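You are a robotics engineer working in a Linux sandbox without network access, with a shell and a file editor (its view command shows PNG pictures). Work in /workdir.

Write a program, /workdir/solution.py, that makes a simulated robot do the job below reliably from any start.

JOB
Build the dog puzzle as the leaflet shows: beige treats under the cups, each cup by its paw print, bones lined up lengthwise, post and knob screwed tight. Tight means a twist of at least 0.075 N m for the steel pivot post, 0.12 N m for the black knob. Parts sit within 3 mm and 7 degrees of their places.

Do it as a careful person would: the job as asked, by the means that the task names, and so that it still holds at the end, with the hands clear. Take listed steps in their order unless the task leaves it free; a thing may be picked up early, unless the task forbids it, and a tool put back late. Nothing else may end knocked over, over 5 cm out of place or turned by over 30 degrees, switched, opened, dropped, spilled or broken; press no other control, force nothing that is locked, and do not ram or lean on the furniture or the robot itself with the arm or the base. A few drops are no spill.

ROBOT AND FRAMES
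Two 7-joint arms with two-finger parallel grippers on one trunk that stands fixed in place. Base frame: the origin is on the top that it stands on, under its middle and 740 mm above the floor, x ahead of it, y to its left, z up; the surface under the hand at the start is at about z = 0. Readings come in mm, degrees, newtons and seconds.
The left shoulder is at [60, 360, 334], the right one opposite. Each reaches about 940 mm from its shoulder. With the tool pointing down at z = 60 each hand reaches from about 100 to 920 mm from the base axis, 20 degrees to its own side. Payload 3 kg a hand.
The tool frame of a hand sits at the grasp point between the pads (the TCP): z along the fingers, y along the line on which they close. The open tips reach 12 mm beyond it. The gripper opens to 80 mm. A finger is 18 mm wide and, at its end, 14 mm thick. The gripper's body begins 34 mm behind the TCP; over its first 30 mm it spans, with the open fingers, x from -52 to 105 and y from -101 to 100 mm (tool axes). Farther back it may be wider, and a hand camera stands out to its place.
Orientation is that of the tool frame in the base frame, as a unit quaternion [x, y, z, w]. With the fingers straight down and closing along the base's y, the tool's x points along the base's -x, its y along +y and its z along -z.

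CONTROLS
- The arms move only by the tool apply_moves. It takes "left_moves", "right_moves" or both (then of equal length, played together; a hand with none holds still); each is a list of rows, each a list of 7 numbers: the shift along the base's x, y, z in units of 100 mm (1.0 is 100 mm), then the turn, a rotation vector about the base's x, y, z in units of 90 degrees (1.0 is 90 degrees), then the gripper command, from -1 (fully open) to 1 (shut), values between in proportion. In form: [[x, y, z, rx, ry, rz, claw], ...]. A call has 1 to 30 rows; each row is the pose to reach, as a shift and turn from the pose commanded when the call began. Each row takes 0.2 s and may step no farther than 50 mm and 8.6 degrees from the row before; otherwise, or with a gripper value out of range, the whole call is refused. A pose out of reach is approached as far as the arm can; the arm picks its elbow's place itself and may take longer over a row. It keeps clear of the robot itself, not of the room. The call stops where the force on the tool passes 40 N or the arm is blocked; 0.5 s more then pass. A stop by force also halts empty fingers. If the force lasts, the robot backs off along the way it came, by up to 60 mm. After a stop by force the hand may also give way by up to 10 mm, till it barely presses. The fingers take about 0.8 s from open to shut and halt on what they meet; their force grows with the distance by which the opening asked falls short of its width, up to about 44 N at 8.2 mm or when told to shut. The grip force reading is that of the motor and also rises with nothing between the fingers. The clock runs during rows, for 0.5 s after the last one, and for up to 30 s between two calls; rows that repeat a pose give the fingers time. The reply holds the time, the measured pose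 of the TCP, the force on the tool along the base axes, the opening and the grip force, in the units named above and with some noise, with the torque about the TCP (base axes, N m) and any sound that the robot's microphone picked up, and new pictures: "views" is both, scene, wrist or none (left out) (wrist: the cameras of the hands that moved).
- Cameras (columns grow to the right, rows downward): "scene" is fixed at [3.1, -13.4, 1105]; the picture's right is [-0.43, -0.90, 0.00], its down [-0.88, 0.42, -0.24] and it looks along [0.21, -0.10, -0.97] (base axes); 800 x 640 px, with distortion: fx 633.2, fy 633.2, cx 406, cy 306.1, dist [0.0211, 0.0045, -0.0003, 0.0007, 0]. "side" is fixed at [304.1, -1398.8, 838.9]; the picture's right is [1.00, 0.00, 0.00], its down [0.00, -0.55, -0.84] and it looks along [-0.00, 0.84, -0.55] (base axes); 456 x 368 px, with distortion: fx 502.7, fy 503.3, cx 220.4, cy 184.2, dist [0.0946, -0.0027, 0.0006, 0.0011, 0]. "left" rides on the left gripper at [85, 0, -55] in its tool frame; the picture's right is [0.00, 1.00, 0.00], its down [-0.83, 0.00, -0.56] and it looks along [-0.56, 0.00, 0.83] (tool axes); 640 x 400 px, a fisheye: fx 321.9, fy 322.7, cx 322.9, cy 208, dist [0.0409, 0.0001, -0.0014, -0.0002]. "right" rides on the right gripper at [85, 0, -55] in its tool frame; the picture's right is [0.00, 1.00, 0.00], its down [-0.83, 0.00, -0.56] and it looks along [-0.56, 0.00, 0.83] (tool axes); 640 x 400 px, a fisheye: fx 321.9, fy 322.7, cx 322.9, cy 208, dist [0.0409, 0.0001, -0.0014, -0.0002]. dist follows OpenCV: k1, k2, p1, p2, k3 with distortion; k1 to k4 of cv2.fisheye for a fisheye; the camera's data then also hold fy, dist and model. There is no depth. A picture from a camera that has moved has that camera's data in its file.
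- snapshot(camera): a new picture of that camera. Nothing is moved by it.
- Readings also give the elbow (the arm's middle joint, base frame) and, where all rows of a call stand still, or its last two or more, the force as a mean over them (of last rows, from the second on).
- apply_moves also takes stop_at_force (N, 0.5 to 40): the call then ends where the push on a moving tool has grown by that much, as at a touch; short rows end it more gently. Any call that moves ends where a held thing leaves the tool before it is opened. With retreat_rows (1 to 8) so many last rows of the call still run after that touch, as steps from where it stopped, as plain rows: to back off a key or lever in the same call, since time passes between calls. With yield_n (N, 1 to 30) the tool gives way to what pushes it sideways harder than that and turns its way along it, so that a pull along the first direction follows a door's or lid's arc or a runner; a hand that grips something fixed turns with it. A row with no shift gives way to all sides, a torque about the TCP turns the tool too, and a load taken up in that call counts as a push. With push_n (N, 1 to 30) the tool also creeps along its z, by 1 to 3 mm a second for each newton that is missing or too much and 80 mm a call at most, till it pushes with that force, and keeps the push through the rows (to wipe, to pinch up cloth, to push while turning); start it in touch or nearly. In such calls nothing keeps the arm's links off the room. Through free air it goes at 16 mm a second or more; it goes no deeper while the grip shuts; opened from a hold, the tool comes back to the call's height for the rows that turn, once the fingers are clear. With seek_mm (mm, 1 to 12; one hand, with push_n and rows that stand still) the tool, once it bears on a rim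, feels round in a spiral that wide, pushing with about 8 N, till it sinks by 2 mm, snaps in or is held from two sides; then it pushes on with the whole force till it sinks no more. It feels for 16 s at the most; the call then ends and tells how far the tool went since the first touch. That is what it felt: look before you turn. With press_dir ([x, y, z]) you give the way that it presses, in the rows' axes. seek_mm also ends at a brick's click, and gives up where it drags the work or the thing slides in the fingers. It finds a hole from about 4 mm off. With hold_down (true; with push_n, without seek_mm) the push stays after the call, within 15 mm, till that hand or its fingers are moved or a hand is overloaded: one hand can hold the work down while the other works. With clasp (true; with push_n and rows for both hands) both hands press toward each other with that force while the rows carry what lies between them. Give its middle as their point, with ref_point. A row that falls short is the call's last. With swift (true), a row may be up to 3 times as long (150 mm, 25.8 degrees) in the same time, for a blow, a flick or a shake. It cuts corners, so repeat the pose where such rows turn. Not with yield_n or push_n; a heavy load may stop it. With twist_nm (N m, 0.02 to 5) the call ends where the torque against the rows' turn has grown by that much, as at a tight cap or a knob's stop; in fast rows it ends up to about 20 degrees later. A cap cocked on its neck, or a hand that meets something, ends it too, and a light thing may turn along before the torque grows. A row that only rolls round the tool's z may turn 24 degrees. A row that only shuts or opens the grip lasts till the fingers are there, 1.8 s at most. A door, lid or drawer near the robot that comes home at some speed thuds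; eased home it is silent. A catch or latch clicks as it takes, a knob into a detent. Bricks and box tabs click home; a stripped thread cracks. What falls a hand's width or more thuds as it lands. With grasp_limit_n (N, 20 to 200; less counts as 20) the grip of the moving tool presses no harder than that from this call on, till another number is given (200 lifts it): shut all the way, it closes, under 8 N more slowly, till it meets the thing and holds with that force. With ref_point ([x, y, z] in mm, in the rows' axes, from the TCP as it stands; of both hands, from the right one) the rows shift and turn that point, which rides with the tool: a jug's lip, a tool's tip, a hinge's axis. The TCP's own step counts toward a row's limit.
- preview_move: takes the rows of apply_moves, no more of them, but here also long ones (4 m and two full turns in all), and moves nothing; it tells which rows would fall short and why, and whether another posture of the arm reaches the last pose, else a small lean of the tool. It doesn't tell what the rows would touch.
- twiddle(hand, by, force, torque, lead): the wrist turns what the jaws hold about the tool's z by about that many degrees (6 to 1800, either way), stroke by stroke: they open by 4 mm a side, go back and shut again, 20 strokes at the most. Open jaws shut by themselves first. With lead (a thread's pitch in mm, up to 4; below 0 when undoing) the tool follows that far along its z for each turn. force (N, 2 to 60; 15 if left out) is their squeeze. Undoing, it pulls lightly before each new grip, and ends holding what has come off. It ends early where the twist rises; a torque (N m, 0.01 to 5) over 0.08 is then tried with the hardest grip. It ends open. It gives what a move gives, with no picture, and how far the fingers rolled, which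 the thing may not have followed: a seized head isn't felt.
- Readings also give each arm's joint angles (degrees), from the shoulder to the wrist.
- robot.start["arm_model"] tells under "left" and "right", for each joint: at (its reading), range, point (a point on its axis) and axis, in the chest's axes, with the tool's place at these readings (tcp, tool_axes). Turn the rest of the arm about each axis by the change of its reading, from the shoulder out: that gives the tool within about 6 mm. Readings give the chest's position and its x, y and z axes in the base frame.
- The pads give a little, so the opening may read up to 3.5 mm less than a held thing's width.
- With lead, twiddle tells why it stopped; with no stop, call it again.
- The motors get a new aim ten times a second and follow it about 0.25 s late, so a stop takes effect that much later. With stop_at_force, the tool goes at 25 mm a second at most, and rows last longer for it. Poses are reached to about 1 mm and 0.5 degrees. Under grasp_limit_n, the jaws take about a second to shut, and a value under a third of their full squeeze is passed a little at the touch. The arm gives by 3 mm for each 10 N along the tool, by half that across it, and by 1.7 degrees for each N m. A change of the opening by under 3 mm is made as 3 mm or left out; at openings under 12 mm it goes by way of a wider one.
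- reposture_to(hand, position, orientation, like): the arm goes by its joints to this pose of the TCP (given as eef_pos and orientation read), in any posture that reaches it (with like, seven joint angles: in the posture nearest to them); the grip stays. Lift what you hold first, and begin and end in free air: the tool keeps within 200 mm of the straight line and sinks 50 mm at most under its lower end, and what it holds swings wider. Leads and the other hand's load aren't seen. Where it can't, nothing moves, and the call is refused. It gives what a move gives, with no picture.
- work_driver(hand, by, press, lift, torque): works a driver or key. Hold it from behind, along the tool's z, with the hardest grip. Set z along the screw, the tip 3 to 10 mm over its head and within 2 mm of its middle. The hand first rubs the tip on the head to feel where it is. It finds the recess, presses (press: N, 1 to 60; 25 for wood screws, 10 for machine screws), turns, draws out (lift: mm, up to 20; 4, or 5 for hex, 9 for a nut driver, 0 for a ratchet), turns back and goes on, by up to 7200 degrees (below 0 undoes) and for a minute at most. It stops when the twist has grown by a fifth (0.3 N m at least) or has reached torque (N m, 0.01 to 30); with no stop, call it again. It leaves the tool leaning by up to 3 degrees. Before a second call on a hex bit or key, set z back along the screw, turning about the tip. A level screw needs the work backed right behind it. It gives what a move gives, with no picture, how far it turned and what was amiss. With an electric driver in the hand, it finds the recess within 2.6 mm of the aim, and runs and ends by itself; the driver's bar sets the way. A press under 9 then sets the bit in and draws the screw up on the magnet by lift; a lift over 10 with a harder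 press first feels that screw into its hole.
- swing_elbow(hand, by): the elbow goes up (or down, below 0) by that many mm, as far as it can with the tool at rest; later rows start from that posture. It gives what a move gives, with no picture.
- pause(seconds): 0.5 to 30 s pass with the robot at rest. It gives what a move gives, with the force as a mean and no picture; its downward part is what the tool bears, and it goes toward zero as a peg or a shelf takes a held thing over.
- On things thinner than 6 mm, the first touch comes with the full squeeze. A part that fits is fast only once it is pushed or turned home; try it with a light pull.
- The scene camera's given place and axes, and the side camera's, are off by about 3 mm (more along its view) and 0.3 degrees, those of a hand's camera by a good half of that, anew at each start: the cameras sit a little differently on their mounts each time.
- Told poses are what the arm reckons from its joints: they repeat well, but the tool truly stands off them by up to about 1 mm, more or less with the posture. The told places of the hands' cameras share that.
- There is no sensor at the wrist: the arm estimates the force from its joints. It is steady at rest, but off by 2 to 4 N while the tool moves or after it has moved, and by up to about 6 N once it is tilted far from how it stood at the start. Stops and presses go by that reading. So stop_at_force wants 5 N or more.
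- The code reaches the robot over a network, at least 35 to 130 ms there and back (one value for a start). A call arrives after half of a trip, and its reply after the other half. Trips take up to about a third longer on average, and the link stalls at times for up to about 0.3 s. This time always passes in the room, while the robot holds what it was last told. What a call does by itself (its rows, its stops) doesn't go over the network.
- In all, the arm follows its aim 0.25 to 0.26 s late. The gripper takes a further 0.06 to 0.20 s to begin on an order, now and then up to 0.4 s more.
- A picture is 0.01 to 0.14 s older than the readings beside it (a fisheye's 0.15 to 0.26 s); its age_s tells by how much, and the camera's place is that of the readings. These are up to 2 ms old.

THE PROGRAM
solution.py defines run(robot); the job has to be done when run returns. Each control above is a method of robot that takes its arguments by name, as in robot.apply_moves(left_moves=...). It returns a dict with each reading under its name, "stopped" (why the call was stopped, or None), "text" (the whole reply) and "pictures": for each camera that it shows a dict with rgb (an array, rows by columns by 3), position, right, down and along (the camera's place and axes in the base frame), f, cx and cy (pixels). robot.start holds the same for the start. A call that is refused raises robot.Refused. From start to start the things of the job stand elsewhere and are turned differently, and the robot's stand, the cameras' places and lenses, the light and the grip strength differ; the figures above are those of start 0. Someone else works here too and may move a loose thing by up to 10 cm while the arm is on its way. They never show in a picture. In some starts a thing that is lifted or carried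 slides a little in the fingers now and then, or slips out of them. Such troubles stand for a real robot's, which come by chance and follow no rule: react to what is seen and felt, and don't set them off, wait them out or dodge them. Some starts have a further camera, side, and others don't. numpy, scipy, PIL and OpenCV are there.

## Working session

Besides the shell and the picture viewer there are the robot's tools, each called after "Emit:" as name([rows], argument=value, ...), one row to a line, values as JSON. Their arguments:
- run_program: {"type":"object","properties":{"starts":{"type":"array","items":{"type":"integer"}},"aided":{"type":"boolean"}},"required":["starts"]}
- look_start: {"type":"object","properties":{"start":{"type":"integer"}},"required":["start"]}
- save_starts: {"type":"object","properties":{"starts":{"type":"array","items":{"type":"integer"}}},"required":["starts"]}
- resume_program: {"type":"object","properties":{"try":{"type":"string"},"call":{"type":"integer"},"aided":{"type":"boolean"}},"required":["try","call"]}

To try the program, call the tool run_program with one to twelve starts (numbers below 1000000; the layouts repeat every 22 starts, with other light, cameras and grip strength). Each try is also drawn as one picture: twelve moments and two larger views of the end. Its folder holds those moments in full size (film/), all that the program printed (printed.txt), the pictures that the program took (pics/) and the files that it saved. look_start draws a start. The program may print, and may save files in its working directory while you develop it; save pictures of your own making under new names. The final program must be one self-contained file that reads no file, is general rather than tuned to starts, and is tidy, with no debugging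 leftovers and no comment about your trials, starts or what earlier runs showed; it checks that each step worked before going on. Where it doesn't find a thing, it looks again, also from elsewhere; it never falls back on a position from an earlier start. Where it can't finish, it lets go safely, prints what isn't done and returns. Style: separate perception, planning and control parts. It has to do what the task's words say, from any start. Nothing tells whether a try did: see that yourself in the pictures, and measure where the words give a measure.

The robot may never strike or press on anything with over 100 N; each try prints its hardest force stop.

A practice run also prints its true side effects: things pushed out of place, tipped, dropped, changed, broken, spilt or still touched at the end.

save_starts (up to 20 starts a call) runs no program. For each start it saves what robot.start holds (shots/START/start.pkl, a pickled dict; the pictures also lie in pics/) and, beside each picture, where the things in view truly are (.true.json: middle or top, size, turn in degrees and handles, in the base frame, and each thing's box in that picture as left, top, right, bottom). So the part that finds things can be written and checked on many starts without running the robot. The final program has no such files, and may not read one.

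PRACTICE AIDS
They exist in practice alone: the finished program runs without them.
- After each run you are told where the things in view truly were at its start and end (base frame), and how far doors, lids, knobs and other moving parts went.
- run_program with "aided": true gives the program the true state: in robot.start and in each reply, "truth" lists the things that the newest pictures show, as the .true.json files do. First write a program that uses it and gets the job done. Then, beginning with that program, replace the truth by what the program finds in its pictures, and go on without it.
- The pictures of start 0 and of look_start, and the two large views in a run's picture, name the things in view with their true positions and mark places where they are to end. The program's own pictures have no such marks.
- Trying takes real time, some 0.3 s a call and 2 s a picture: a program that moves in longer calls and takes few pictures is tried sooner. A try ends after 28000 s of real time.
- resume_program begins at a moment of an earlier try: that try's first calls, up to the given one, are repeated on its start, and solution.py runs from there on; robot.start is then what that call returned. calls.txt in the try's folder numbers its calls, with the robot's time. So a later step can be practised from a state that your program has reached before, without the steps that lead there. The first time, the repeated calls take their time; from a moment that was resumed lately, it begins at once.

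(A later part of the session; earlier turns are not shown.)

```bash
cd /workdir && cat src/c_kin.py src/d_plan.py
```

```text
# =============================================================================
# Planning
# =============================================================================


def tool_poses(places, yaws, pitches):
    """Tool poses, in bulk.  At pitch 0 the fingers point down; above 0 the hand leans to its camera's side."""
    places = np.atleast_2d(places)
    angles = np.stack(np.broadcast_arrays(yaws, 180 - np.asarray(pitches), places[:, 0])[:2], 1)
    poses = np.tile(np.eye(4), (len(angles), 1, 1))
    poses[:, :3, :3] = Rotation.from_euler("ZY", angles, degrees=True).as_matrix()
    poses[:, :3, 3] = places
    return poses


def tool_pose(place, yaw=0.0, pitch=0.0):
    return tool_poses(place, yaw, pitch)[0]


def heading(tools):
    return np.degrees(np.arctan2(-tools[..., 0, 1], tools[..., 1, 1]))


def pitch_of(tool):
    return np.degrees(np.arctan2(-tool[2, 0], -tool[2, 2]))


def tip_drop(pitch):
    """How far the finger tips reach below the TCP."""
    return 12 * np.cos(np.radians(pitch)) + 9 * abs(np.sin(np.radians(pitch)))


def hand_boxes(opening):
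    """The hand as boxes in tool axes, each (low, high); y counts to both sides.  The first two are the fingers."""
    half = opening / 2
    return np.array([[(-10, half, -10), (10, half + 14, 12)],
                     [(-11, half, -38), (11, half + 27, -10)],
                     [(-23, -102, -105), (23, 102, -37)],       # the body
                     [(-52, -21, -110), (-20, 21, -49)],        # the box on its back
                     [(65, -22, -90), (105, 22, -43)],          # the camera
                     [(20, -12, -110), (70, 12, -80)],          # its bracket
                     [(-48, -48, -200), (48, 48, -105)]], float)


def corners(box):
    return lattice(*box.T)


def box_gaps(points, boxes):
    """How far points in tool axes lie outside each of these boxes of the hand; below 0 inside."""
    boxes, points = boxes.astype(np.float32), points.astype(np.float32)
    points[:, 1] = abs(points[:, 1])
    beyond = abs(points[:, None] - boxes.mean(1)) - (boxes[:, 1] - boxes[:, 0]) / 2
    return length(np.maximum(beyond, 0)) + np.minimum(beyond.max(-1), 0)


def stand_balls(shoulders):
    """The camera pole, which leans back, and the arms' bases as balls: their middles and radii."""
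    pole = [(-0.2 * max(z - 60, 0), 0, z, 52 if z < 50 else 26) for z in range(10, 900, 30)]
    bracket = [(x, 0, 90, 24) for x in (-45, 20, 45)]
    bases = [(x, y, z, 72 if z < 150 else 60) for x, y, _ in shoulders for z in range(30, 280, 40)]
    balls = np.array(pole + bracket + bases, float)
    return balls[:, :3], balls[:, 3]


def robot_stand(shoulders):
    """Points round the robot's fixed parts, with the margin that the robot itself keeps from its arms' bases."""
    solids = [lifted(circle(52), z) for z in (0, 22, 45)]
    solids += [lifted(circle(28, 16, (-0.2 * (z - 60), 0)), z) for z in range(60, 500, 20)]
    solids.append(lattice(np.arange(-70, 67, 17), (-24, -8, 8, 24), (75, 90, 105)))
    for x, y, _ in shoulders:
        solids += [lifted(circle(93 if z < 160 else 78, 60, (x, y)), z) for z in range(0, 280, 14)]
        solids.append(lattice(np.arange(-154, -20, 14.5), (-104, 104), (0, 20, 40, 60)) + (x, y, 0))
    return np.vstack(solids)


class Kinematics:
    """One arm's joints, from the robot's own model.  All methods take many postures at once."""

    UPPER_ARM, LOWER_ARM = slice(0, 8), slice(8, 22)     # among the balls

    def __init__(self, start, side):
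        model = start["arm_model"][side]
        chest = frame(start["chest position"])
        chest[:3, :3] = np.array(start["chest axes"]).T
        self.at = np.array(model["at"], float)
        self.low, self.high = np.array(model["range"], float).T
        self.points = carry(chest, model["point"])
        self.axes = unit(np.array(model["axis"]) @ chest[:3, :3].T)
        self.tool = frame(start[side + "_eef_pos"], Rotation.from_quat(start[side + "_orientation"]).as_rotvec(degrees=True))
        self.shoulder = self.points[0]
        self.cross = np.cross(np.eye(3)[None], self.axes[:, None])

    def chain(self, joints):
        """The tool's poses, and the points and axes of the joints."""
        angles = np.radians(joints - self.at)[..., None, None]
        turns = np.eye(3) + np.sin(angles) * self.cross + (1 - np.cos(angles)) * (self.cross @ self.cross)
        turn, shift = np.tile(np.eye(3), (len(joints), 1, 1)), np.zeros((len(joints), 3))
        points, axes = np.zeros((2, len(joints), 7, 3))
        for k in range(7):
            points[:, k], axes[:, k] = turn @ self.points[k] + shift, turn @ self.axes[k]
            turn = turn @ turns[:, k]
            shift = points[:, k] - turn @ self.points[k]
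        links = np.tile(np.eye(4), (len(joints), 1, 1))
        links[:, :3, :3], links[:, :3, 3] = turn, shift
        return links @ self.tool, points, axes

    def errors(self, joints, goals):
        """What the tool lacks of its goals (in m and rad), and how the joints act on that."""
        tools, points, axes = self.chain(joints)
        turn = Rotation.from_matrix(goals[:, :3, :3] @ tools[:, :3, :3].transpose(0, 2, 1)).as_rotvec()
        slopes = np.concatenate([np.cross(axes, origin(tools)[:, None] - points) / 1000, axes], 2)
        return np.c_[(origin(goals) - origin(tools)) / 1000, turn], slopes.transpose(0, 2, 1)

    def solve(self, goals, swivel=0.0):
        """The postures that reach these poses with the third joint at this angle; at 0 the elbow stands straight up."""
        def bearing(points):
            return np.degrees(np.arctan2(*(points - self.shoulder)[:, 1::-1].T))

        joints = np.tile([0.0, 10, 0, 120, 0, 50, 0], (len(goals), 1))
        joints[:, 2] = swivel
        joints[:, 1] += 0.6 * abs(joints[:, 2])
        joints[:, 4] = -0.5 * joints[:, 2]
        wrists = origin(goals) - 200 * goals[:, :3, 2]
        joints[:, 0] = wrapped(bearing(wrists) - bearing(self.chain(joints)[1][:, 6])) * self.axes[0, 2]
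        tools, _, axes = self.chain(joints)
        joints[:, 6] += wrapped(heading(goals) - heading(tools)) * np.sign(axes[:, 6, 2])
        joints = self.follow(joints, goals, 16, held=[2])
        middle = (self.low[6] + self.high[6]) / 2
        joints[:, 6] = middle + wrapped(joints[:, 6] - middle)
        return joints

    def follow(self, joints, goals, rounds=8, held=()):
        """The postures that reach the goals from these with the least motion, as the robot's rows do."""
        for _ in range(rounds):
            error, slopes = self.errors(joints, goals)
            slopes[:, :, held] = 0
            back = slopes.transpose(0, 2, 1)
            step = np.degrees(back @ np.linalg.solve(slopes @ back + 1e-5 * np.eye(6), error[..., None]))[..., 0]
            joints = joints + step / np.maximum(abs(step).max(1, keepdims=True) / 25, 1)
        return joints

    def leeway(self, joints, goals):
        """Degrees to the nearest joint limit or singular posture; -inf where the posture misses its goal."""
        low = np.maximum(self.low, [-180, -180, -180, 34, -180, -180, -360])      # the elbow is straight at 27
        room = np.minimum(np.minimum(joints - low, self.high - joints).min(-1), length(joints[..., [1, 5]]) / 1.5)
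        return np.where(length(self.errors(joints, goals)[0]) < 2e-3, room, -np.inf)

    def balls(self, joints):
        """The middles of balls that enclose the arm and its hand, for each posture, and the balls' radii."""
        tools, points, axes = self.chain(np.atleast_2d(joints))
        shoulder, upper, elbow, wrist, flange = (points[:, k] for k in (0, 2, 3, 4, 6))
        across, along, tcp = tools[:, :3, 1], tools[:, :3, 2], origin(tools)
        bulge = -np.sign(self.shoulder[1]) * axes[:, 5]
        forearm = wrist - 380 * axes[:, 4] * np.sign(((wrist - elbow) * axes[:, 4]).sum(1, keepdims=True))
        links = [(shoulder - 75 * axes[:, 1], shoulder + 75 * axes[:, 1], 3, 59),
                 (shoulder + (upper - shoulder) / 4, upper, 5, 62),
                 (elbow - 56 * axes[:, 3], elbow + 56 * axes[:, 3], 3, 60),
                 (forearm, wrist, 6, 62),
                 (0.6 * wrist + 0.4 * forearm + 60 * bulge, wrist + 80 * bulge, 3, 50),
                 (flange - 140 * along, flange - 20 * along, 3, 56),
                 (tcp - 70 * along - 68 * across, tcp - 70 * along + 68 * across, 4, 40),
                 (tcp - 64 * along + 85 * tools[:, :3, 0], tcp - 20 * along, 2, 36)]
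        middles = np.concatenate([np.linspace(a, b, count, axis=1) for a, b, count, _ in links], 1)
        return middles, np.concatenate([[radius] * count for _, _, count, radius in links])


PITCHES = (0, -8, 8, -16, 16, -24, 24, -31, 29, -38, -45)
SWIVELS = (0, -35, 35, -70, 70, -100, 100)
YAWS = np.arange(0, 360, 15.0)
HOVER = 75.0            # of the hand over its work, when it looks
WALL_GAP = 80.0         # the arms stay within this of the table's left edge
PARKED = {"left": tool_pose((400, 330, 600)), "right": tool_pose((400, -330, 600))}


class Obstacles:
    """What a hand and its arm must keep clear of while the other arm is parked."""

    def __init__(self, world, arms, ignoring=()):
        parts = [part for part in world.parts() if not any(
            part.kind is other.kind and apart(part.pose, other.pose) < 15 for other in ignoring)]
        shoulders = [arm.kinematics.shoulder for arm in arms]
        things = np.vstack([world.leaflet, *(part.skin for part in parts)])
        self.points = np.vstack([robot_stand(shoulders), things])
        tall, (middles, radii) = things[things[:, 2] > 70][::7], stand_balls(shoulders)
        self.fixed = np.vstack([tall, middles]), np.r_[np.full(len(tall), 10), radii]
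        self.parked = {arm: other.kinematics.balls(other.parked_posture) for arm, other in zip(arms, arms[::-1])}
        self.wall = world.left_edge + WALL_GAP

    def room(self, tools, opening, load=None, station=None):
        """The least gap round the hand, and round a load (points in tool axes), at each of these poses.

        At a station, what lies lower than the finger tips doesn't count against the fingers,
        and what stands on its axis (the post, under a part that goes over it) not at all.
        """
        boxes, points = hand_boxes(opening), self.points
        if load is not None:
            boxes = np.vstack([boxes, [[load.min(0), load.max(0)]]])
        if station is not None:
            points = points[length(points[:, :2] - origin(station.pose)[:2]) > 8]
        spread = np.vstack([corners(box) * (1, side, 1) for box in boxes[0 if station is None else 2:] for side in (1, -1)])
        gaps = []
        for tool in tools:
            near = points[abs(points - carry(tool, (0, 0, -60))).max(1) < 170]
            gap = box_gaps((near - origin(tool)) @ tool[:3, :3], boxes)
            if station is not None:
                gap[near[:, 2] < tool[2, 3] - tip_drop(pitch_of(tool)) - 0.5, :2] = np.inf
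            outer = carry(tool, spread)
            gaps.append(min(gap.min(initial=60), outer[:, 2].min(), self.wall - outer[:, 1].max()))
        return np.array(gaps)

    def arm_room(self, arm, postures):
        """For each posture, the least gap between the arm and the other arm or the room."""
        middles, radii = arm.kinematics.balls(postures)
        lower = Kinematics.LOWER_ARM
        gaps = [(np.minimum(self.wall - middles[..., 1], middles[..., 2] - 45) - radii)[:, lower].min(1)]
        for link, (others, other_radii) in ((lower, self.fixed), (slice(None), self.parked[arm])):
            distances = length(middles[:, link, None] - np.expand_dims(others, -3))
            gaps.append((distances - radii[link, None] - other_radii).min((1, 2)))
        return np.min(gaps, 0)


def shortage(value, wanted, least):
    """A cost that grows from 0 at the wanted value to 10 at the least one, and forbids what is below."""
    return np.where(value < least, np.inf, 10 * np.clip((wanted - value) / (wanted - least), 0, 1) ** 2)


@dataclass(frozen=True)
class Grip:
    """How the hand holds a part: its lean, how far along the part, and the width between the pads."""
    pitch: float
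    offset: float
    width: float


def list_grips(kind, anywhere=False):
    """The grips for a kind of part.  One that is only shifted on the table may also be taken off its middle."""
    grips = [Grip(pitch, 0, kind.grip_width) for pitch in PITCHES]
    if anywhere and kind.shape.period:
        grips += [Grip(pitch, offset, LOBE_WIDTH) for pitch in PITCHES for offset in (-LOBE, LOBE)]
    elif anywhere:
        grips += [Grip(max(PITCHES), offset, kind.grip_width) for offset in (-4, -8)]
    return grips


@dataclass
class Stance:
    """A pose of the tool at its work, and the arm's posture over it."""
    cost: float
    tool: np.ndarray
    posture: np.ndarray


@dataclass
class Station:
    """Where a part is to be taken or set down, told by the part's pose there."""
    kind: Kind
    pose: np.ndarray
    gap: float = 7.0        # between the part and each open finger

    def opening(self, grip):
        return grip.width + 2 * self.gap

    def tools(self, grip):
        """The poses in which the tool can hold the part here."""
        yaws = yaw_of(self.pose) + np.array([0.0, 180.0]) if self.kind.shape.period else YAWS
        places = carry(self.pose, self.kind.tip_height * UP) + tip_drop(grip.pitch) * UP
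        along = np.stack([np.cos(np.radians(yaws)), np.sin(np.radians(yaws)), 0 * yaws], 1)
        return tool_poses(places + grip.offset * along, yaws, grip.pitch)

    def stances(self, arm, grip, obstacles):
        """The stances that the arm can take here with this grip, the cheapest first."""
        tools, kinematics = self.tools(grip), arm.kinematics
        load = carry(inverse(tools[0]) @ self.pose, self.kind.shape.skin)
        if box_gaps(load, hand_boxes(grip.width)[2:]).min() < 3:
            return []
        swivels = SWIVELS if length(origin(self.pose)[:2] - kinematics.shoulder[:2]) < 330 else SWIVELS[:1]
        swivel, goals = np.repeat(swivels, len(tools)), np.tile(tools, (len(swivels), 1, 1))
        low = kinematics.solve(goals, swivel)
        high = kinematics.follow(low, raised(goals, HOVER))
        costs = abs(swivel) / 14 + shortage(np.minimum(
            kinematics.leeway(low, goals), kinematics.leeway(high, raised(goals, HOVER))), 15, 3)
        open_ = costs < np.inf
        if open_.any():
            costs[open_] += shortage(np.minimum(*(obstacles.arm_room(arm, part[open_]) for part in (low, high))), 25, 2)
        best = costs.reshape(len(swivels), -1).argmin(0) * len(tools) + np.arange(len(tools))
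        best = best[costs[best] < np.inf]
        costs[best] += 2 * shortage(obstacles.room(goals[best], self.opening(grip), station=self), 15, 3)
        return sorted((Stance(costs[k], goals[k], high[k]) for k in best if costs[k] < np.inf), key=lambda stance: stance.cost)


@dataclass
class Transfer:
    """A way for one arm to bring a part from one station to another."""
    cost: float
    arm: "Arm"
    grip: Grip
    pick: Stance
    place: Stance


def list_transfers(arms, source, target, obstacles, grips):
    """Yields the transfers between two stations that reach and obstacles allow, the cheapest first."""
    lean_cost = 0.8 if target.kind in (POST, KNOB) else 0.25
    choices = [(lean_cost * abs(grip.pitch) + min(abs(grip.offset), 6) + 2 * arm.parked, arm, grip)
               for arm in arms for grip in grips]
    waiting = []
    for base, arm, grip in sorted(choices, key=lambda choice: choice[0]):
        while waiting and waiting[0].cost <= base:
            yield waiting.pop(0)
        picks = source.stances(arm, grip, obstacles)
        places = target.stances(arm, grip, obstacles) if picks else []
        for pick in picks if places else []:
            ends = [Transfer(base + pick.cost + place.cost + travel_cost(arm.joints, pick.posture, place.posture),
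                             arm, grip, pick, place) for place in places]
            waiting += sorted(ends, key=lambda transfer: transfer.cost)[::3 if len(ends) > 4 else 1][:3]
        waiting.sort(key=lambda transfer: transfer.cost)
    yield from waiting


def travel_cost(*postures):
    return abs(np.diff(postures, axis=0)).max(1).sum() / 80


def retreats(arm, posture):
    """Postures on the way from this one up and into the open: (height gained, the postures passed)."""
    kinematics = arm.kinematics
    tool = kinematics.chain(posture[None])[0][0]
    toward_hub = np.array([380, np.clip(tool[1, 3], -150, 150), tool[2, 3]]) - origin(tool)
    yield 0, []
    for rise, pull in ((50, 0), (40, 70), (110, 0), (100, 130), (200, 100)):
        goal = shifted(tool, rise * UP + unit(toward_hub) * min(pull, length(toward_hub)))[None]
        via = kinematics.follow(posture[None], goal, 12)
        if kinematics.leeway(via, goal)[0] > 1:
            yield rise + pull, [via[0]]


def plan_route(arm, start, goal, obstacles, opening, load=None):
    """Postures to pass, each along a straight line in the joints, from one posture to another.  None if no way is clear."""
    def gaps(postures):
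        tools = arm.kinematics.chain(postures)[0]
        return np.c_[obstacles.room(tools, opening, load), obstacles.arm_room(arm, postures)]

    def clear(one, other):
        key = one.tobytes(), other.tobytes()
        if key not in known:
            postures = np.linspace(one, other, 3 + int(length((other - one) * (1, 1, 1, 1, 0.5, 0.5, 0.25)) / 2.5))
            nearness = np.stack([np.exp(-abs(postures - end).max(1, keepdims=True) / 40) for end in (start, goal)])
            wanted = np.array([25, 8]) - (nearness * lacks[:, None]).max(0)
            known[key] = all((gaps(postures[k::4]) > wanted[k::4]).all() for k in range(3, -1, -1) if k < len(postures))
        return known[key]

    known, lacks = {}, np.maximum(np.array([25, 8]) + 3 - gaps(np.array([start, goal])), 0) * 1.3
    detours = itertools.product(retreats(arm, start), retreats(arm, goal))
    for (_, outward), (_, inward) in sorted(detours, key=lambda pair: pair[0][0] + pair[1][0]):
        route = [start, *outward, *inward, goal]
        if all(clear(one, other) for one, other in zip(route, route[1:])):
            return route[1:]
    return None


def gentle_legs(kinematics, start, end):
    """A straight move of the joints, cut into legs on which the tool neither strays nor sags much."""
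    places = origin(kinematics.chain(np.linspace(start, end, 9))[0])
    stray = length(places - np.linspace(places[0], places[-1], 9)).max()
    if stray < 110 and min(places[0, 2], places[-1, 2]) - places[:, 2].min() < 25:
        return [end]
    middle = (start + end) / 2
    return gentle_legs(kinematics, start, middle) + gentle_legs(kinematics, middle, end)


def staging_stations(kind, source, world, arms, obstacles):
    """Free places on the table where one arm can set a part down for either arm to take up, the handiest first."""
    spots = lattice(np.arange(170, 520, 25), origin(world.board.pose)[1] + np.arange(-550, 451, 25))
    low = obstacles.points[obstacles.points[:, 2] < 110, :2]
    stations = []
    for yaw in (0, 45, 90, 135) if kind.shape.period else (0,):
        outline = carry(upright((0, 0, 0), yaw), lifted(kind.shape.outline[::6], 0))[:, :2]
        for spot in spots:
            near = low[abs(low - spot).max(1) < kind.shape.radius + 45]
            gap = length(near[:, None] - spot - np.vstack([outline, (0, 0)])).min(initial=45)
            if gap > 22 and BARE_BOARD.depth(carry(inverse(world.board.pose), [(*spot, 0)]))[0] < 0:
                strain = sum(((length(spot - arm.kinematics.shoulder[:2]) - 520) / 120) ** 2 for arm in arms)
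                cost = strain + (45 - gap) / 5 + length(spot - origin(source.pose)[:2]) / 300
                stations.append((cost, Station(kind, upright((*spot, 0), yaw), 5.0)))
    return [station for _, station in sorted(stations, key=lambda pair: pair[0])]
```

```bash
cd /workdir && cat src/e_control.py src/f_job.py dev/harness.py
```

```text
# =============================================================================
# Control
# =============================================================================

FULL_OPENING = 80.0


class Setback(Exception):
    """A step didn't work; it may be tried again."""


class Dropped(Setback):
    """The part left the fingers."""


def slipped(stopped):
    return "left the tool" in (stopped or "")


class Body:
    """The robot as a whole: its last readings, its two arms, and the calls that move them."""

    def __init__(self, robot):
        self.robot, self.readings = robot, robot.start
        self.arms = [Arm(self, side) for side in ("left", "right")]

    def call(self, control, **arguments):
        try:
            self.readings = getattr(self.robot, control)(**arguments)
        except self.robot.Refused as refusal:
            raise Setback(f"{control} was refused: {refusal}") from refusal
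        return self.readings

    def play(self, ways, look=False, **guards):
        """Run the arms through these poses, a row to each.  Returns why that was stopped, or None."""
        count = max(map(len, ways.values()))
        ways = {arm: way + way[-1:] * (count - len(way) + 2 * look) for arm, way in ways.items()}
        while True:
            size = min(arm.rows_in_reach(way) for arm, way in ways.items())
            final = size == len(next(iter(ways.values())))
            moves = {arm.side + "_moves": arm.rows(way[:size]) for arm, way in ways.items()}
            stopped = self.call("apply_moves", **moves, **guards, views="wrist" if look and final else "none")["stopped"]
            short = [arm for arm, way in ways.items() if not arm.arrived(way[size - 1], stopped or "push_n" in guards)]
            if slipped(stopped):
                raise Dropped("the part slipped out of the fingers")
            if short and not stopped and "push_n" not in guards:
                stopped = "the arm fell short"
            if stopped or final:
                return stopped
            ways = {arm: way[size:] for arm, way in ways.items()}

    def view(self, picture, mount=NO_MOUNT_ERROR, cast=None, riding=None):
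        """A picture as a view, with the robot itself ruled out."""
        view = View(picture, mount, cast)
        view.cover_balls(*stand_balls([arm.kinematics.shoulder for arm in self.arms]))
        for arm in self.arms:
            (middles,), radii = arm.kinematics.balls(arm.joints)
            links = Kinematics.UPPER_ARM if arm is riding else slice(None)
            view.cover_balls(middles[links], radii[links])
            boxes = hand_boxes(arm.width)
            slices = [np.array([(-23, y, -50), (23, y + 34, -36)]) for y in np.arange(-102, 102, 34)]
            boxes = [*boxes[:2], *(boxes[:2] * (1, -1, 1)), *(slices if arm is riding else boxes[2:])]
            for box in boxes:
                view.cover(carry(arm.pose, corners(box)))
        return view


class Arm:
    """One arm with its hand and its camera."""

    def __init__(self, body, side):
        self.body, self.side = body, side
        self.kinematics = Kinematics(body.readings, side)
        self.parked_posture = self.kinematics.solve(PARKED[side][None])[0]
        self.aim = self.pose
        self.opening = FULL_OPENING
        self.mount, self.cast = NO_MOUNT_ERROR, None

    def reading(self, name):
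        return self.body.readings[f"{self.side}_{name}"]

    @property
    def pose(self):
        return frame(self.reading("eef_pos"), Rotation.from_quat(self.reading("orientation")).as_rotvec(degrees=True))

    @property
    def joints(self):
        return np.array(self.reading("joint angles"), float)

    @property
    def width(self):
        return self.reading("gripper_width")

    @property
    def parked(self):
        return length(origin(self.aim) - origin(PARKED[self.side])) < 30

    def rows(self, way):
        claw = 1 - 2 * self.opening / FULL_OPENING
        return [np.r_[shift / 100, turn / 90, claw].tolist() for shift, turn in (motion(self.aim, pose) for pose in way)]

    def rows_in_reach(self, way):
        """How many of these poses fit into one call."""
        turns = [length(motion(self.aim, pose)[1]) for pose in way[:30]]
        return next((k for k, turn in enumerate(turns) if turn > 165), len(turns))

    def arrived(self, aim, interrupted):
        """Keep track of the commanded pose, which the rows count from, and tell whether the tool got there."""
        there = max(map(length, motion(aim, self.pose))) < 4
        self.aim = between(aim, self.pose, 0.4) if there and not interrupted else self.pose
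        return there

    def way(self, poses, step=45.0):
        """The rows for a path, which rests for one row at each sharp corner."""
        way, before = [], self.aim
        for pose, after in zip(poses, [*poses[1:], poses[-1]]):
            way += stepped(before, [pose], step, 8.0)
            come, go = origin(pose) - origin(before), origin(after) - origin(pose)
            if min(length(come), length(go)) > 3 and unit(come) @ unit(go) < 0.5:
                way.append(pose)
            before = pose
        return way

    def go(self, *poses, step=45.0, look=False):
        """Move through free air; with look, return the view from there."""
        stopped = self.body.play({self: self.way(poses, step)}, look)
        if stopped:
            raise Setback(f"the {self.side} arm was stopped: {stopped}")
        return self.last_view() if look else None

    def feel(self, pose, step=2.0, force=6.0):
        """Move slowly and stop at a touch.  Returns whether something was touched."""
        return bool(self.body.play({self: self.way([pose], step)}, stop_at_force=force))

    def seek(self, reach, force):
        """Press down and feel round for a hole."""
        self.body.play({self: [self.aim] * 3}, push_n=force, seek_mm=reach, press_dir=[0, 0, -1])

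    def set_fingers(self, opening, force=None):
        self.opening = opening
        self.body.play({self: [self.aim] * 2}, **({"grasp_limit_n": force} if force else {}))

    def last_view(self):
        view = self.body.view(self.body.readings["pictures"][self.side], self.mount, self.cast, self)
        self.cast = view.cast = view.find_cast() if self.cast is None else self.cast
        return view

    def look(self):
        self.body.play({self: [self.aim]}, look=True)
        return self.last_view()

    def leeway_at(self, pose):
        """The room left to the joints if the tool went straight to this pose."""
        return self.kinematics.leeway(self.kinematics.follow(self.joints[None], pose[None]), pose[None])[0]

    def can_reach(self, pose):
        """Whether the robot's own preview finds the straight way to this pose in reach."""
        return "fall short" not in self.body.robot.preview_move(**{self.side + "_moves": self.rows([pose])})["text"]

    def swing(self, route, goal):
        """Move by the joints through these postures; the last one stands for the goal."""
        legs = [leg for start, end in zip([self.joints, *route], route) for leg in gentle_legs(self.kinematics, start, end)]
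        for posture, pose in zip(legs, [*self.kinematics.chain(np.array(legs))[0][:-1], goal]):
            q0, t0 = self.joints, self.body.readings["time_s"]
            stopped = self.body.call("reposture_to", hand=self.side, position=origin(pose).tolist(), like=posture.tolist(),
                                     orientation=Rotation.from_matrix(pose[:3, :3]).as_quat().tolist())["stopped"]
            if abs(self.joints - posture).max() > 8 or self.body.readings["time_s"] - t0 > abs(posture - q0).max() / 40 + 1.3: note("SWING", self.joints - posture, posture - q0, self.body.readings["time_s"] - t0)
            if not self.arrived(pose, stopped) or stopped:
                raise (Dropped if slipped(stopped) else Setback)(f"the {self.side} arm was stopped: {stopped}")

    def twiddle(self, by, torque):
        """Screw what is between the fingers downward.  Returns whether it came tight, and how far it was turned."""
        reply = self.body.call("twiddle", hand=self.side, by=by, force=20, torque=torque, lead=THREAD_PITCH)
        self.aim, self.opening = self.pose, self.width
        return "rose to the torque" in (reply["stopped"] or "") + reply["text"]


# =============================================================================
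# The job
# =============================================================================

POST_SHAFT = Turned([(6, 30), (6, 101.8), (4, 102), (4, 113.4)])     # what shows of it above its block
POST_END = Turned([(4, 0), (4, 11.8), (6, 12), (6, 70)])             # what shows of it below the fingers
LOWEST_OVER_POST = POST_TOP - 46        # for the finger tips, before the palm meets the post


@dataclass
class Seat:
    """A place in the puzzle.  Its heights are those of the part's foot over the table."""
    kind: Kind
    base: Part          # the board, or the bone with the pocket
    spot: tuple         # in the base's axes
    entry: float        # where the part could first touch something
    release: float      # where it is let go
    rest: float         # where it comes to lie

    def pose(self, z, base_pose=None):
        base_pose = self.base.pose if base_pose is None else base_pose
        lift = z - self.base.pose[2, 3]
        top = self.base.kind.shape.height
        return upright(carry(base_pose, (*self.spot, top)) + (lift - top) * UP, yaw_of(base_pose))

    @property
    def station(self):
        return Station(self.kind, self.pose(self.release), 4.0)


class Builder:
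    """Finds the parts and fits them, one after the other."""

    def __init__(self, robot):
        self.body = Body(robot)
        self.arms = self.body.arms
        self.world, self.cups = None, None
        self.out_of_reach = []

    # --- Looking over the table ----------------------------------------------

    def look_from(self, places, pitch=-34):
        """Both hands' views from these places high over the table, where the cameras point straight down."""
        stopped = self.body.play({arm: arm.way([tool_pose(place, 0, pitch)]) for arm, place in zip(self.arms, places)}, True)
        if stopped:
            raise Setback(f"the arms were stopped: {stopped}")
        return [arm.last_view() for arm in self.arms]

    def survey(self):
        self.body.play({arm: arm.way([shifted(arm.aim, (-20, 0, max(0, 420 - arm.aim[2, 3])))]) for arm in self.arms})
        views = self.look_from([(400, 230, 420), (400, -230, 420)]) + self.look_from([(530, 310, 400), (530, -300, 400)])
        board = max((part for view in views for part in sight(view, BOARD)), key=lambda part: part.score).pose
        self.world = World(board, *find_surroundings(views, board))
        for arm in self.arms:
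            arm.swing([arm.parked_posture], PARKED[arm.side])
        close_views = []
        for k, arm in enumerate(self.arms):
            close_views += self.calibrate_camera(arm)
            for view in views[k::2]:
                view.remount(arm.mount)
        self.cups = read_paws(close_views, self.world.board.pose)
        for view in views:
            self.world.observe(view)

    def calibrate_camera(self, arm):
        """Look at the board with the wrist at three turns; that tells how the camera truly sits."""
        shoulder = arm.kinematics.shoulder[:2]
        outward = origin(self.world.board.pose)[:2] - shoulder
        place = shoulder + unit(outward) * np.clip(length(outward), 350, 700)
        bearing = np.degrees(np.arctan2(outward[1], outward[0])) + (45 if arm.side == "right" else -45)
        views = []
        for turn in (-110, 0, 110):
            self.travel(arm, tool_pose((*place, 230), bearing + turn))
            views.append(arm.look())
        fit = calibrate(views, self.world.board.pose)
        note("calib", arm.side, views[0].mount, fit.support, origin(fit.pose), yaw_of(fit.pose))
        arm.mount = views[0].mount
        self.world.move_board(fit.pose)
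        return views

    # --- Getting about -------------------------------------------------------

    def obstacles(self, *ignoring):
        return Obstacles(self.world, self.arms, ignoring)

    def travel(self, arm, goal, posture=None, load=None):
        """Bring a hand to a pose, with the other arm parked."""
        for other in self.arms:
            if other is not arm and not other.parked:
                self.park(other)
        posture = arm.kinematics.solve(goal[None])[0] if posture is None else posture
        route = plan_route(arm, arm.joints, posture, self.obstacles(), arm.width, load)
        if route is None:
            raise Setback(f"the {arm.side} arm has no clear way")
        arm.swing(route, goal)

    def park(self, arm):
        route = plan_route(arm, arm.joints, arm.parked_posture, self.obstacles(), arm.width)
        if route is None:
            raise Setback(f"the {arm.side} arm has no clear way to its rest")
        arm.swing(route, PARKED[arm.side])

    def workable(self, source, target, grips, patience=30):
        """The best transfer that has clear ways and hasn't been found out of reach before, or None."""
        without_part, with_part, blocked = self.obstacles(source), self.obstacles(), list(self.out_of_reach)
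        for transfer in list_transfers(self.arms, source, target, without_part, grips):
            arm, pick, place = transfer.arm, transfer.pick, transfer.place
            if len(blocked) > len(self.out_of_reach) + patience:
                break
            if any(owner is arm and max(map(length, motion(tool, end.tool))) < 5 for owner, tool in blocked for end in (pick, place)):
                continue
            load = carry(inverse(pick.tool) @ source.pose, source.kind.shape.skin)
            if not plan_route(arm, arm.joints, pick.posture, with_part, max(arm.width, source.opening(transfer.grip))):
                note("no way there", arm.side, heading(pick.tool), transfer.grip)
                blocked.append((arm, pick.tool))
            elif not plan_route(arm, pick.posture, place.posture, without_part, transfer.grip.width, load):
                note("no way on", arm.side, heading(pick.tool), transfer.grip, heading(place.tool))
                blocked.append((None, place.tool))
            else:
                return transfer
        return None

    def plan(self, parts, target):
        """One of these parts, with its transfer to the target or, failing that, to a better place to take it from."""
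        kind, grips = target.kind, list_grips(target.kind)
        parts = sorted(parts, key=lambda part: apart(part.pose, target.pose))
        for part in parts:
            transfer = self.workable(Station(kind, part.pose), target, grips)
            if transfer:
                return part, transfer, target
        for part in parts if kind is not POST else []:
            source, obstacles = Station(kind, part.pose), self.obstacles(part)
            picks = [grip for grip in list_grips(kind, True) if any(source.stances(arm, grip, obstacles) for arm in self.arms)]
            for station in staging_stations(kind, source, self.world, self.arms, obstacles)[:60:3] if picks else []:
                if any(list_transfers(self.arms, Station(kind, station.pose), target, obstacles, grips)):
                    transfer = self.workable(source, station, picks, 5)
                    if transfer:
                        return part, transfer, station
        raise Setback(f"no arm can take the {kind.name} where it lies")

    # --- Taking a part -------------------------------------------------------

    def find(self, kind):
        parts = self.world.best(kind)
        if not parts:
            raise Setback(f"no {kind.name} is in sight")
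        return parts

    def approach(self, target):
        """Bring a hand over a part for this target, till a close look finds it where it was expected."""
        kind = target.kind
        for _ in range(10):
            expected, transfer, station = self.plan(self.find(kind), target)
            arm, pick = transfer.arm, transfer.pick
            note("plan", kind.name, origin(expected.pose), arm.side, transfer.cost, heading(pick.tool), transfer.grip, pick.posture,
                 heading(transfer.place.tool), "direct" if station is target else origin(station.pose))
            self.travel(arm, raised(pick.tool, HOVER), pick.posture)
            arm.opening = Station(kind, expected.pose).opening(transfer.grip)
            view = arm.look()
            self.world.observe(view, around(expected.pose, 130))
            part = min(self.find(kind), key=lambda part: apart(part.pose, expected.pose))
            grasp = self.regrasp(pick.tool, expected.pose, part)
            note("seen", origin(part.pose), part.score, apart(part.pose, expected.pose))
            if apart(grasp, pick.tool) > 10 or self.obstacles(part).room([grasp], arm.opening, station=part)[0] < 2:
                continue
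            if arm.can_reach(grasp):
                pick.tool = grasp
                return transfer, station, part, view
            self.out_of_reach.append((arm, grasp))
        raise Setback(f"the {kind.name} doesn't stay put")

    @staticmethod
    def regrasp(grasp, old_pose, part):
        """The same grasp on the part where it is now."""
        turn = wrapped(yaw_of(part.pose) - yaw_of(old_pose), 180) if part.kind.shape.period else 0
        old, new = (carry(pose, (part.kind.tip_height + 12) * UP) * (1, 1, 0) for pose in (old_pose, part.pose))
        return upright(new, turn) @ shifted(grasp, -old)

    def measure_post(self, arm, post, view):
        """The post leans in its block; a second view from the side tells how."""
        above = arm.aim
        side = max((shifted(above, way * 70 * above[:3, 1] + 10 * UP) for way in (-1, 1)),
                   key=lambda pose: min(arm.leeway_at(pose), self.obstacles().room([pose], arm.opening)[0]))
        views = [view, arm.go(side, look=True)]
        arm.go(above)
        guesses = [post.pose @ frame(turn=(*lean, 0)) for lean in ((0, 0), *circle(2.0, 6))]
        fit = max((align(views, POST_SHAFT, guess, (1, 1, 0.5, 2, 2, 0)) for guess in guesses), key=lambda fit: fit.support)
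        note("post", origin(fit.pose), tilt_of(fit.pose), carry(fit.pose, (0, 0, 84)), fit.support)
        return Part(POST, fit.pose)

    def take(self, transfer, part, view):
        """Grip the part and lift it.  Returns its pose in the tool's axes."""
        arm, grasp, kind, seen = transfer.arm, transfer.pick.tool, part.kind, part
        if kind is POST:
            seen = self.measure_post(arm, part, view)
            grasp = self.regrasp(grasp, part.pose, seen)
        arm.go(raised(grasp, kind.shape.height - kind.tip_height + 8), step=25)
        if self.body.play({arm: arm.way([grasp], 4)}, look=kind is not POST, stop_at_force=8):
            raise Setback(f"the fingers met something on their way down to the {kind.name}")
        if kind is not POST:
            fit = align([view, arm.last_view()], kind.shape, part.pose, (3, 3, 1, 0, 0, 3 if kind.shape.period else 0))
            last = check_fit([arm.last_view()], kind.shape, fit.pose)
            note("bottom", origin(fit.pose), fit.support, last.support, last.shown, carry(inverse(arm.pose), origin(fit.pose)))
            seen = Part(kind, fit.pose)
        hold = self.centred(kind, inverse(arm.pose) @ seen.pose)
        arm.set_fingers(0, kind.grip_force)
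        note("grip", arm.width, arm.reading("finger_force"))
        if abs(arm.width - transfer.grip.width + 1.5) > 3.5:
            raise Setback(f"the fingers missed the {kind.name}")
        self.world.forget(part)
        self.world.post_in_block &= kind is not POST
        arm.go(raised(arm.aim, 30), step=10)
        arm.go(raised(arm.aim, HOVER - 30), step=25)
        return hold

    @staticmethod
    def centred(kind, hold):
        """Where a part ends up between the pads once they have closed on it, with its x square to them."""
        axis = unit(hold[:3, 2] * (1, 0, 1))
        middle = carry(hold, (kind.tip_height + 12) * UP) * (1, 0, 1)
        centred = frame(middle - (kind.tip_height + 12) * axis)
        centred[:3, :3] = np.stack([np.cross((0, 1, 0), axis), (0, 1, 0), axis], 1)
        return centred

    # --- Setting a part down -------------------------------------------------

    def bring(self, arm, kind, hold, place):
        """Carry the held part over its place and look.  Returns the view without the part, and how it is held now."""
        self.travel(arm, raised(place.tool, HOVER), place.posture, carry(hold, kind.shape.skin))
        view = arm.look()
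        shape = POST_END if kind is POST else kind.shape
        fit = align([view], shape, arm.pose @ hold, (0.6, 0.3, 2.5, 0.3, 1.0, 0.5 if shape.period else 0))
        change = inverse(arm.pose @ hold) @ fit.pose
        note("held", origin(change), motion(np.eye(4), change)[1], fit.support, fit.shown, arm.width)
        if fit.support > 0.4:
            hold = inverse(arm.pose) @ fit.pose
        return view.without([carry(arm.pose @ hold, kind.shape.skin)]), hold

    def locate(self, view, base):
        """Measure the board, or a bone on it, in a close view."""
        others = [part.skin for part in self.world.parts() if part is not base and part.skin[:, 2].max() > base.skin[:, 2].max()]
        shape = PRINTED_BOARD if base.kind is BOARD else base.kind.shape
        fit = align([view.without(others)], shape, base.pose, (3, 3, 1, 0.2, 0.2, 1.5), (5, 3, 2, 1, 1))
        note("base", base.kind.name, origin(fit.pose) - origin(base.pose), yaw_of(fit.pose) - yaw_of(base.pose), fit.support, fit.shown)
        if fit.support < 0.4:
            raise Setback(f"the {base.kind.name} isn't where it was")
        return fit.pose

    def lower(self, arm, seat, hold, release, base_pose):
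        """Lower the held part into its seat, feeling for the way in where it is caught."""
        def tool_at(z):
            pose = seat.pose(z, base_pose)
            turn = heading(release) - heading(pose @ inverse(hold))
            return pose @ upright((0, 0, 0), 180 * np.round(turn / 180) if seat.kind.shape.period else turn) @ inverse(hold)

        bottom = tool_at(seat.release)
        arm.go(tool_at(seat.entry + 7), step=20)
        by_touch = seat.release <= seat.rest or seat.kind in (POST, KNOB)
        for _ in range(4):
            left = arm.pose[2, 3] - bottom[2, 3]
            touched = arm.feel(raised(arm.aim, -left - 3 * by_touch), 2.5)
            left = arm.pose[2, 3] - bottom[2, 3]
            note("lower", touched, left, origin(arm.pose) - origin(bottom), arm.reading("wrist_force"))
            if left < 3.5:
                return
            arm.seek(4, 8)
            note("seek", origin(arm.pose) - origin(bottom), self.body.readings["stopped"])
        raise Setback(f"the {seat.kind.name} doesn't go in")

    def let_go(self, arm, kind, look=True):
        arm.set_fingers(arm.width + 11)
        arm.go(raised(arm.aim, 30), step=12)
        return arm.go(raised(arm.aim, HOVER - 30), step=25, look=look)

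    def screw(self, arm, seat, base_pose, torque):
        """Screw the part that stands started in its thread down tight."""
        kind = seat.kind
        if abs(pitch_of(arm.aim)) > 4:
            self.let_go(arm, kind, False)
            raise Setback("regrip")
        arm.set_fingers(kind.grip_width + 8)
        arm.go(tool_pose((*origin(seat.pose(0, base_pose))[:2], arm.aim[2, 3]), heading(arm.aim)), step=5)
        for _ in range(8):
            tight = arm.twiddle(720, torque)
            r = self.body.readings
            note("twiddle", tight, r.get("fingers rolled"), r["stopped"], origin(arm.pose), heading(arm.pose))
            if tight:
                return
        raise Setback(f"the {kind.name} doesn't come tight")

    def fit(self, seat):
        kind = seat.kind
        while True:
            target = seat.station
            transfer, station, part, view = self.approach(target)
            arm = transfer.arm
            hold = self.take(transfer, part, view)
            view, hold = self.bring(arm, kind, hold, transfer.place)
            if station is target:
                break
            arm.go(raised(transfer.place.tool, 8), step=20)
            arm.feel(raised(transfer.place.tool, -2))
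            self.world.loose.append(Part(kind, station.pose))
            self.world.observe(self.let_go(arm, kind), around(station.pose, 60))
        base_pose = self.locate(view, seat.base)
        if seat.base is self.world.board:
            self.world.move_board(base_pose)
        self.lower(arm, seat, hold, transfer.place.tool, base_pose)
        if kind in (POST, KNOB):
            self.screw(arm, seat, base_pose, 0.14 if kind is POST else 0.2)
        part = Part(kind, seat.pose(seat.rest))
        self.world.fitted.append(part)
        view = self.let_go(arm, kind)
        fit = align([view], kind.shape, seat.pose(seat.rest, base_pose), (2, 2, 2, 0, 0, 4 if kind.shape.period else 0))
        note("rest", kind.name, origin(fit.pose) - origin(seat.pose(seat.rest, base_pose)), yaw_of(fit.pose) - yaw_of(base_pose), fit.support, fit.shown)
        if kind.shape.period:
            part.pose = upright(origin(part.pose), yaw_of(fit.pose))
        return part

    # --- The leaflet's steps -------------------------------------------------

    def build(self):
        self.survey()
        board = self.world.board

        def over_post(kind, rest):
            return Seat(kind, board, (0, 0), POST_TOP, max(rest, LOWEST_OVER_POST - kind.tip_height), rest)

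        def fill(bone):
            top = bone.pose[2, 3] + bone.kind.shape.height
            for pocket in POCKETS:
                self.fit(Seat(BROWN, bone, pocket, top, top + 1.5 - BROWN.tip_height, top - 17))

        for well in WELLS:
            self.fit(Seat(BEIGE, board, well, BOARD_TOP, BOARD_TOP + 1.5 - BEIGE.tip_height, 14.5))
        for well, cup in zip(WELLS, self.cups):
            self.fit(Seat(cup, board, well, BOARD_TOP, 23, 23))
        self.fit(Seat(POST, board, (0, 0), BOARD_TOP, 21.8, 18.1))
        self.fit(over_post(SPACER, 30))
        fill(self.fit(over_post(ORANGE, 44)))
        fill(self.fit(over_post(TEAL, 65)))
        self.fit(over_post(WHITE, 86))
        self.fit(over_post(COLLAR, 101))
        self.fit(Seat(KNOB, board, (0, 0), POST_TOP, 123.5, 120))
        for arm in self.arms:
            self.park(arm)


def run(robot):
    Builder(robot).build()


# ---------------- dev harness (not part of the final program) ----------------
import pickle as _pickle, time as _time, traceback as _tb
_LOG = []; _REC = []; _STATE = {'n': 0, 't': 0}
def _fmt(v):
    if isinstance(v, (np.ndarray, list, tuple)):
        try: return '[' + ' '.join(f'{float(x):.1f}' for x in np.ravel(v)) + ']'
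        except Exception: return str(v)
    if isinstance(v, (float, np.floating)): return f'{v:.2f}'
    return str(v)
def note(*a):
    _LOG.append(f"#{_STATE['n']} t{_STATE['t']:.0f} " + ' '.join(_fmt(v) for v in a))
class _Rec:
    def __init__(s, r): s._r = r; s.start = r.start; s.Refused = r.Refused; _REC.append(('start', None, s._slim(r.start)))
    def _slim(s, rep):
        d = dict(rep); d['pictures'] = {c: {k: v for k, v in p.items() if k != 'rgb'} for c, p in (rep.get('pictures') or {}).items()}
        return d
    def __getattr__(s, name):
        f = getattr(s._r, name)
        def g(**kw):
            _STATE['n'] += 1
            try: rep = f(**kw)
            except s.Refused as e:
                _REC.append((name, kw, str(e))); note('REFUSED', name, str(e)[:200]); raise
            _STATE['t'] = rep.get('time_s', _STATE['t']); _REC.append((name, kw, s._slim(rep)))
            if name == 'preview_move' and 'every row' not in rep['text']: note('   pv:', rep['text'][:230])
            if name == 'apply_moves' and rep.get('stopped') and 'stop_at_force' not in kw: note('   stopped:', rep['stopped'])
            return rep
        return g
_run = run
def run(robot):
    t0 = _time.time(); c0 = _time.process_time()
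    import builtins
    def _print(*a): note('PRINT', *a); builtins.print(*a)
    globals()['print'] = _print
    try: _run(_Rec(robot))
    except Exception:
        note('CRASH', _tb.format_exc()); builtins.print('CRASH', _tb.format_exc()[-400:])
    note('END real', _time.time() - t0, 'cpu', _time.process_time() - c0)
    open('log.txt', 'w').write('\n'.join(_LOG) + '\n'); _pickle.dump(_REC, open('rec.pkl', 'wb'))
```

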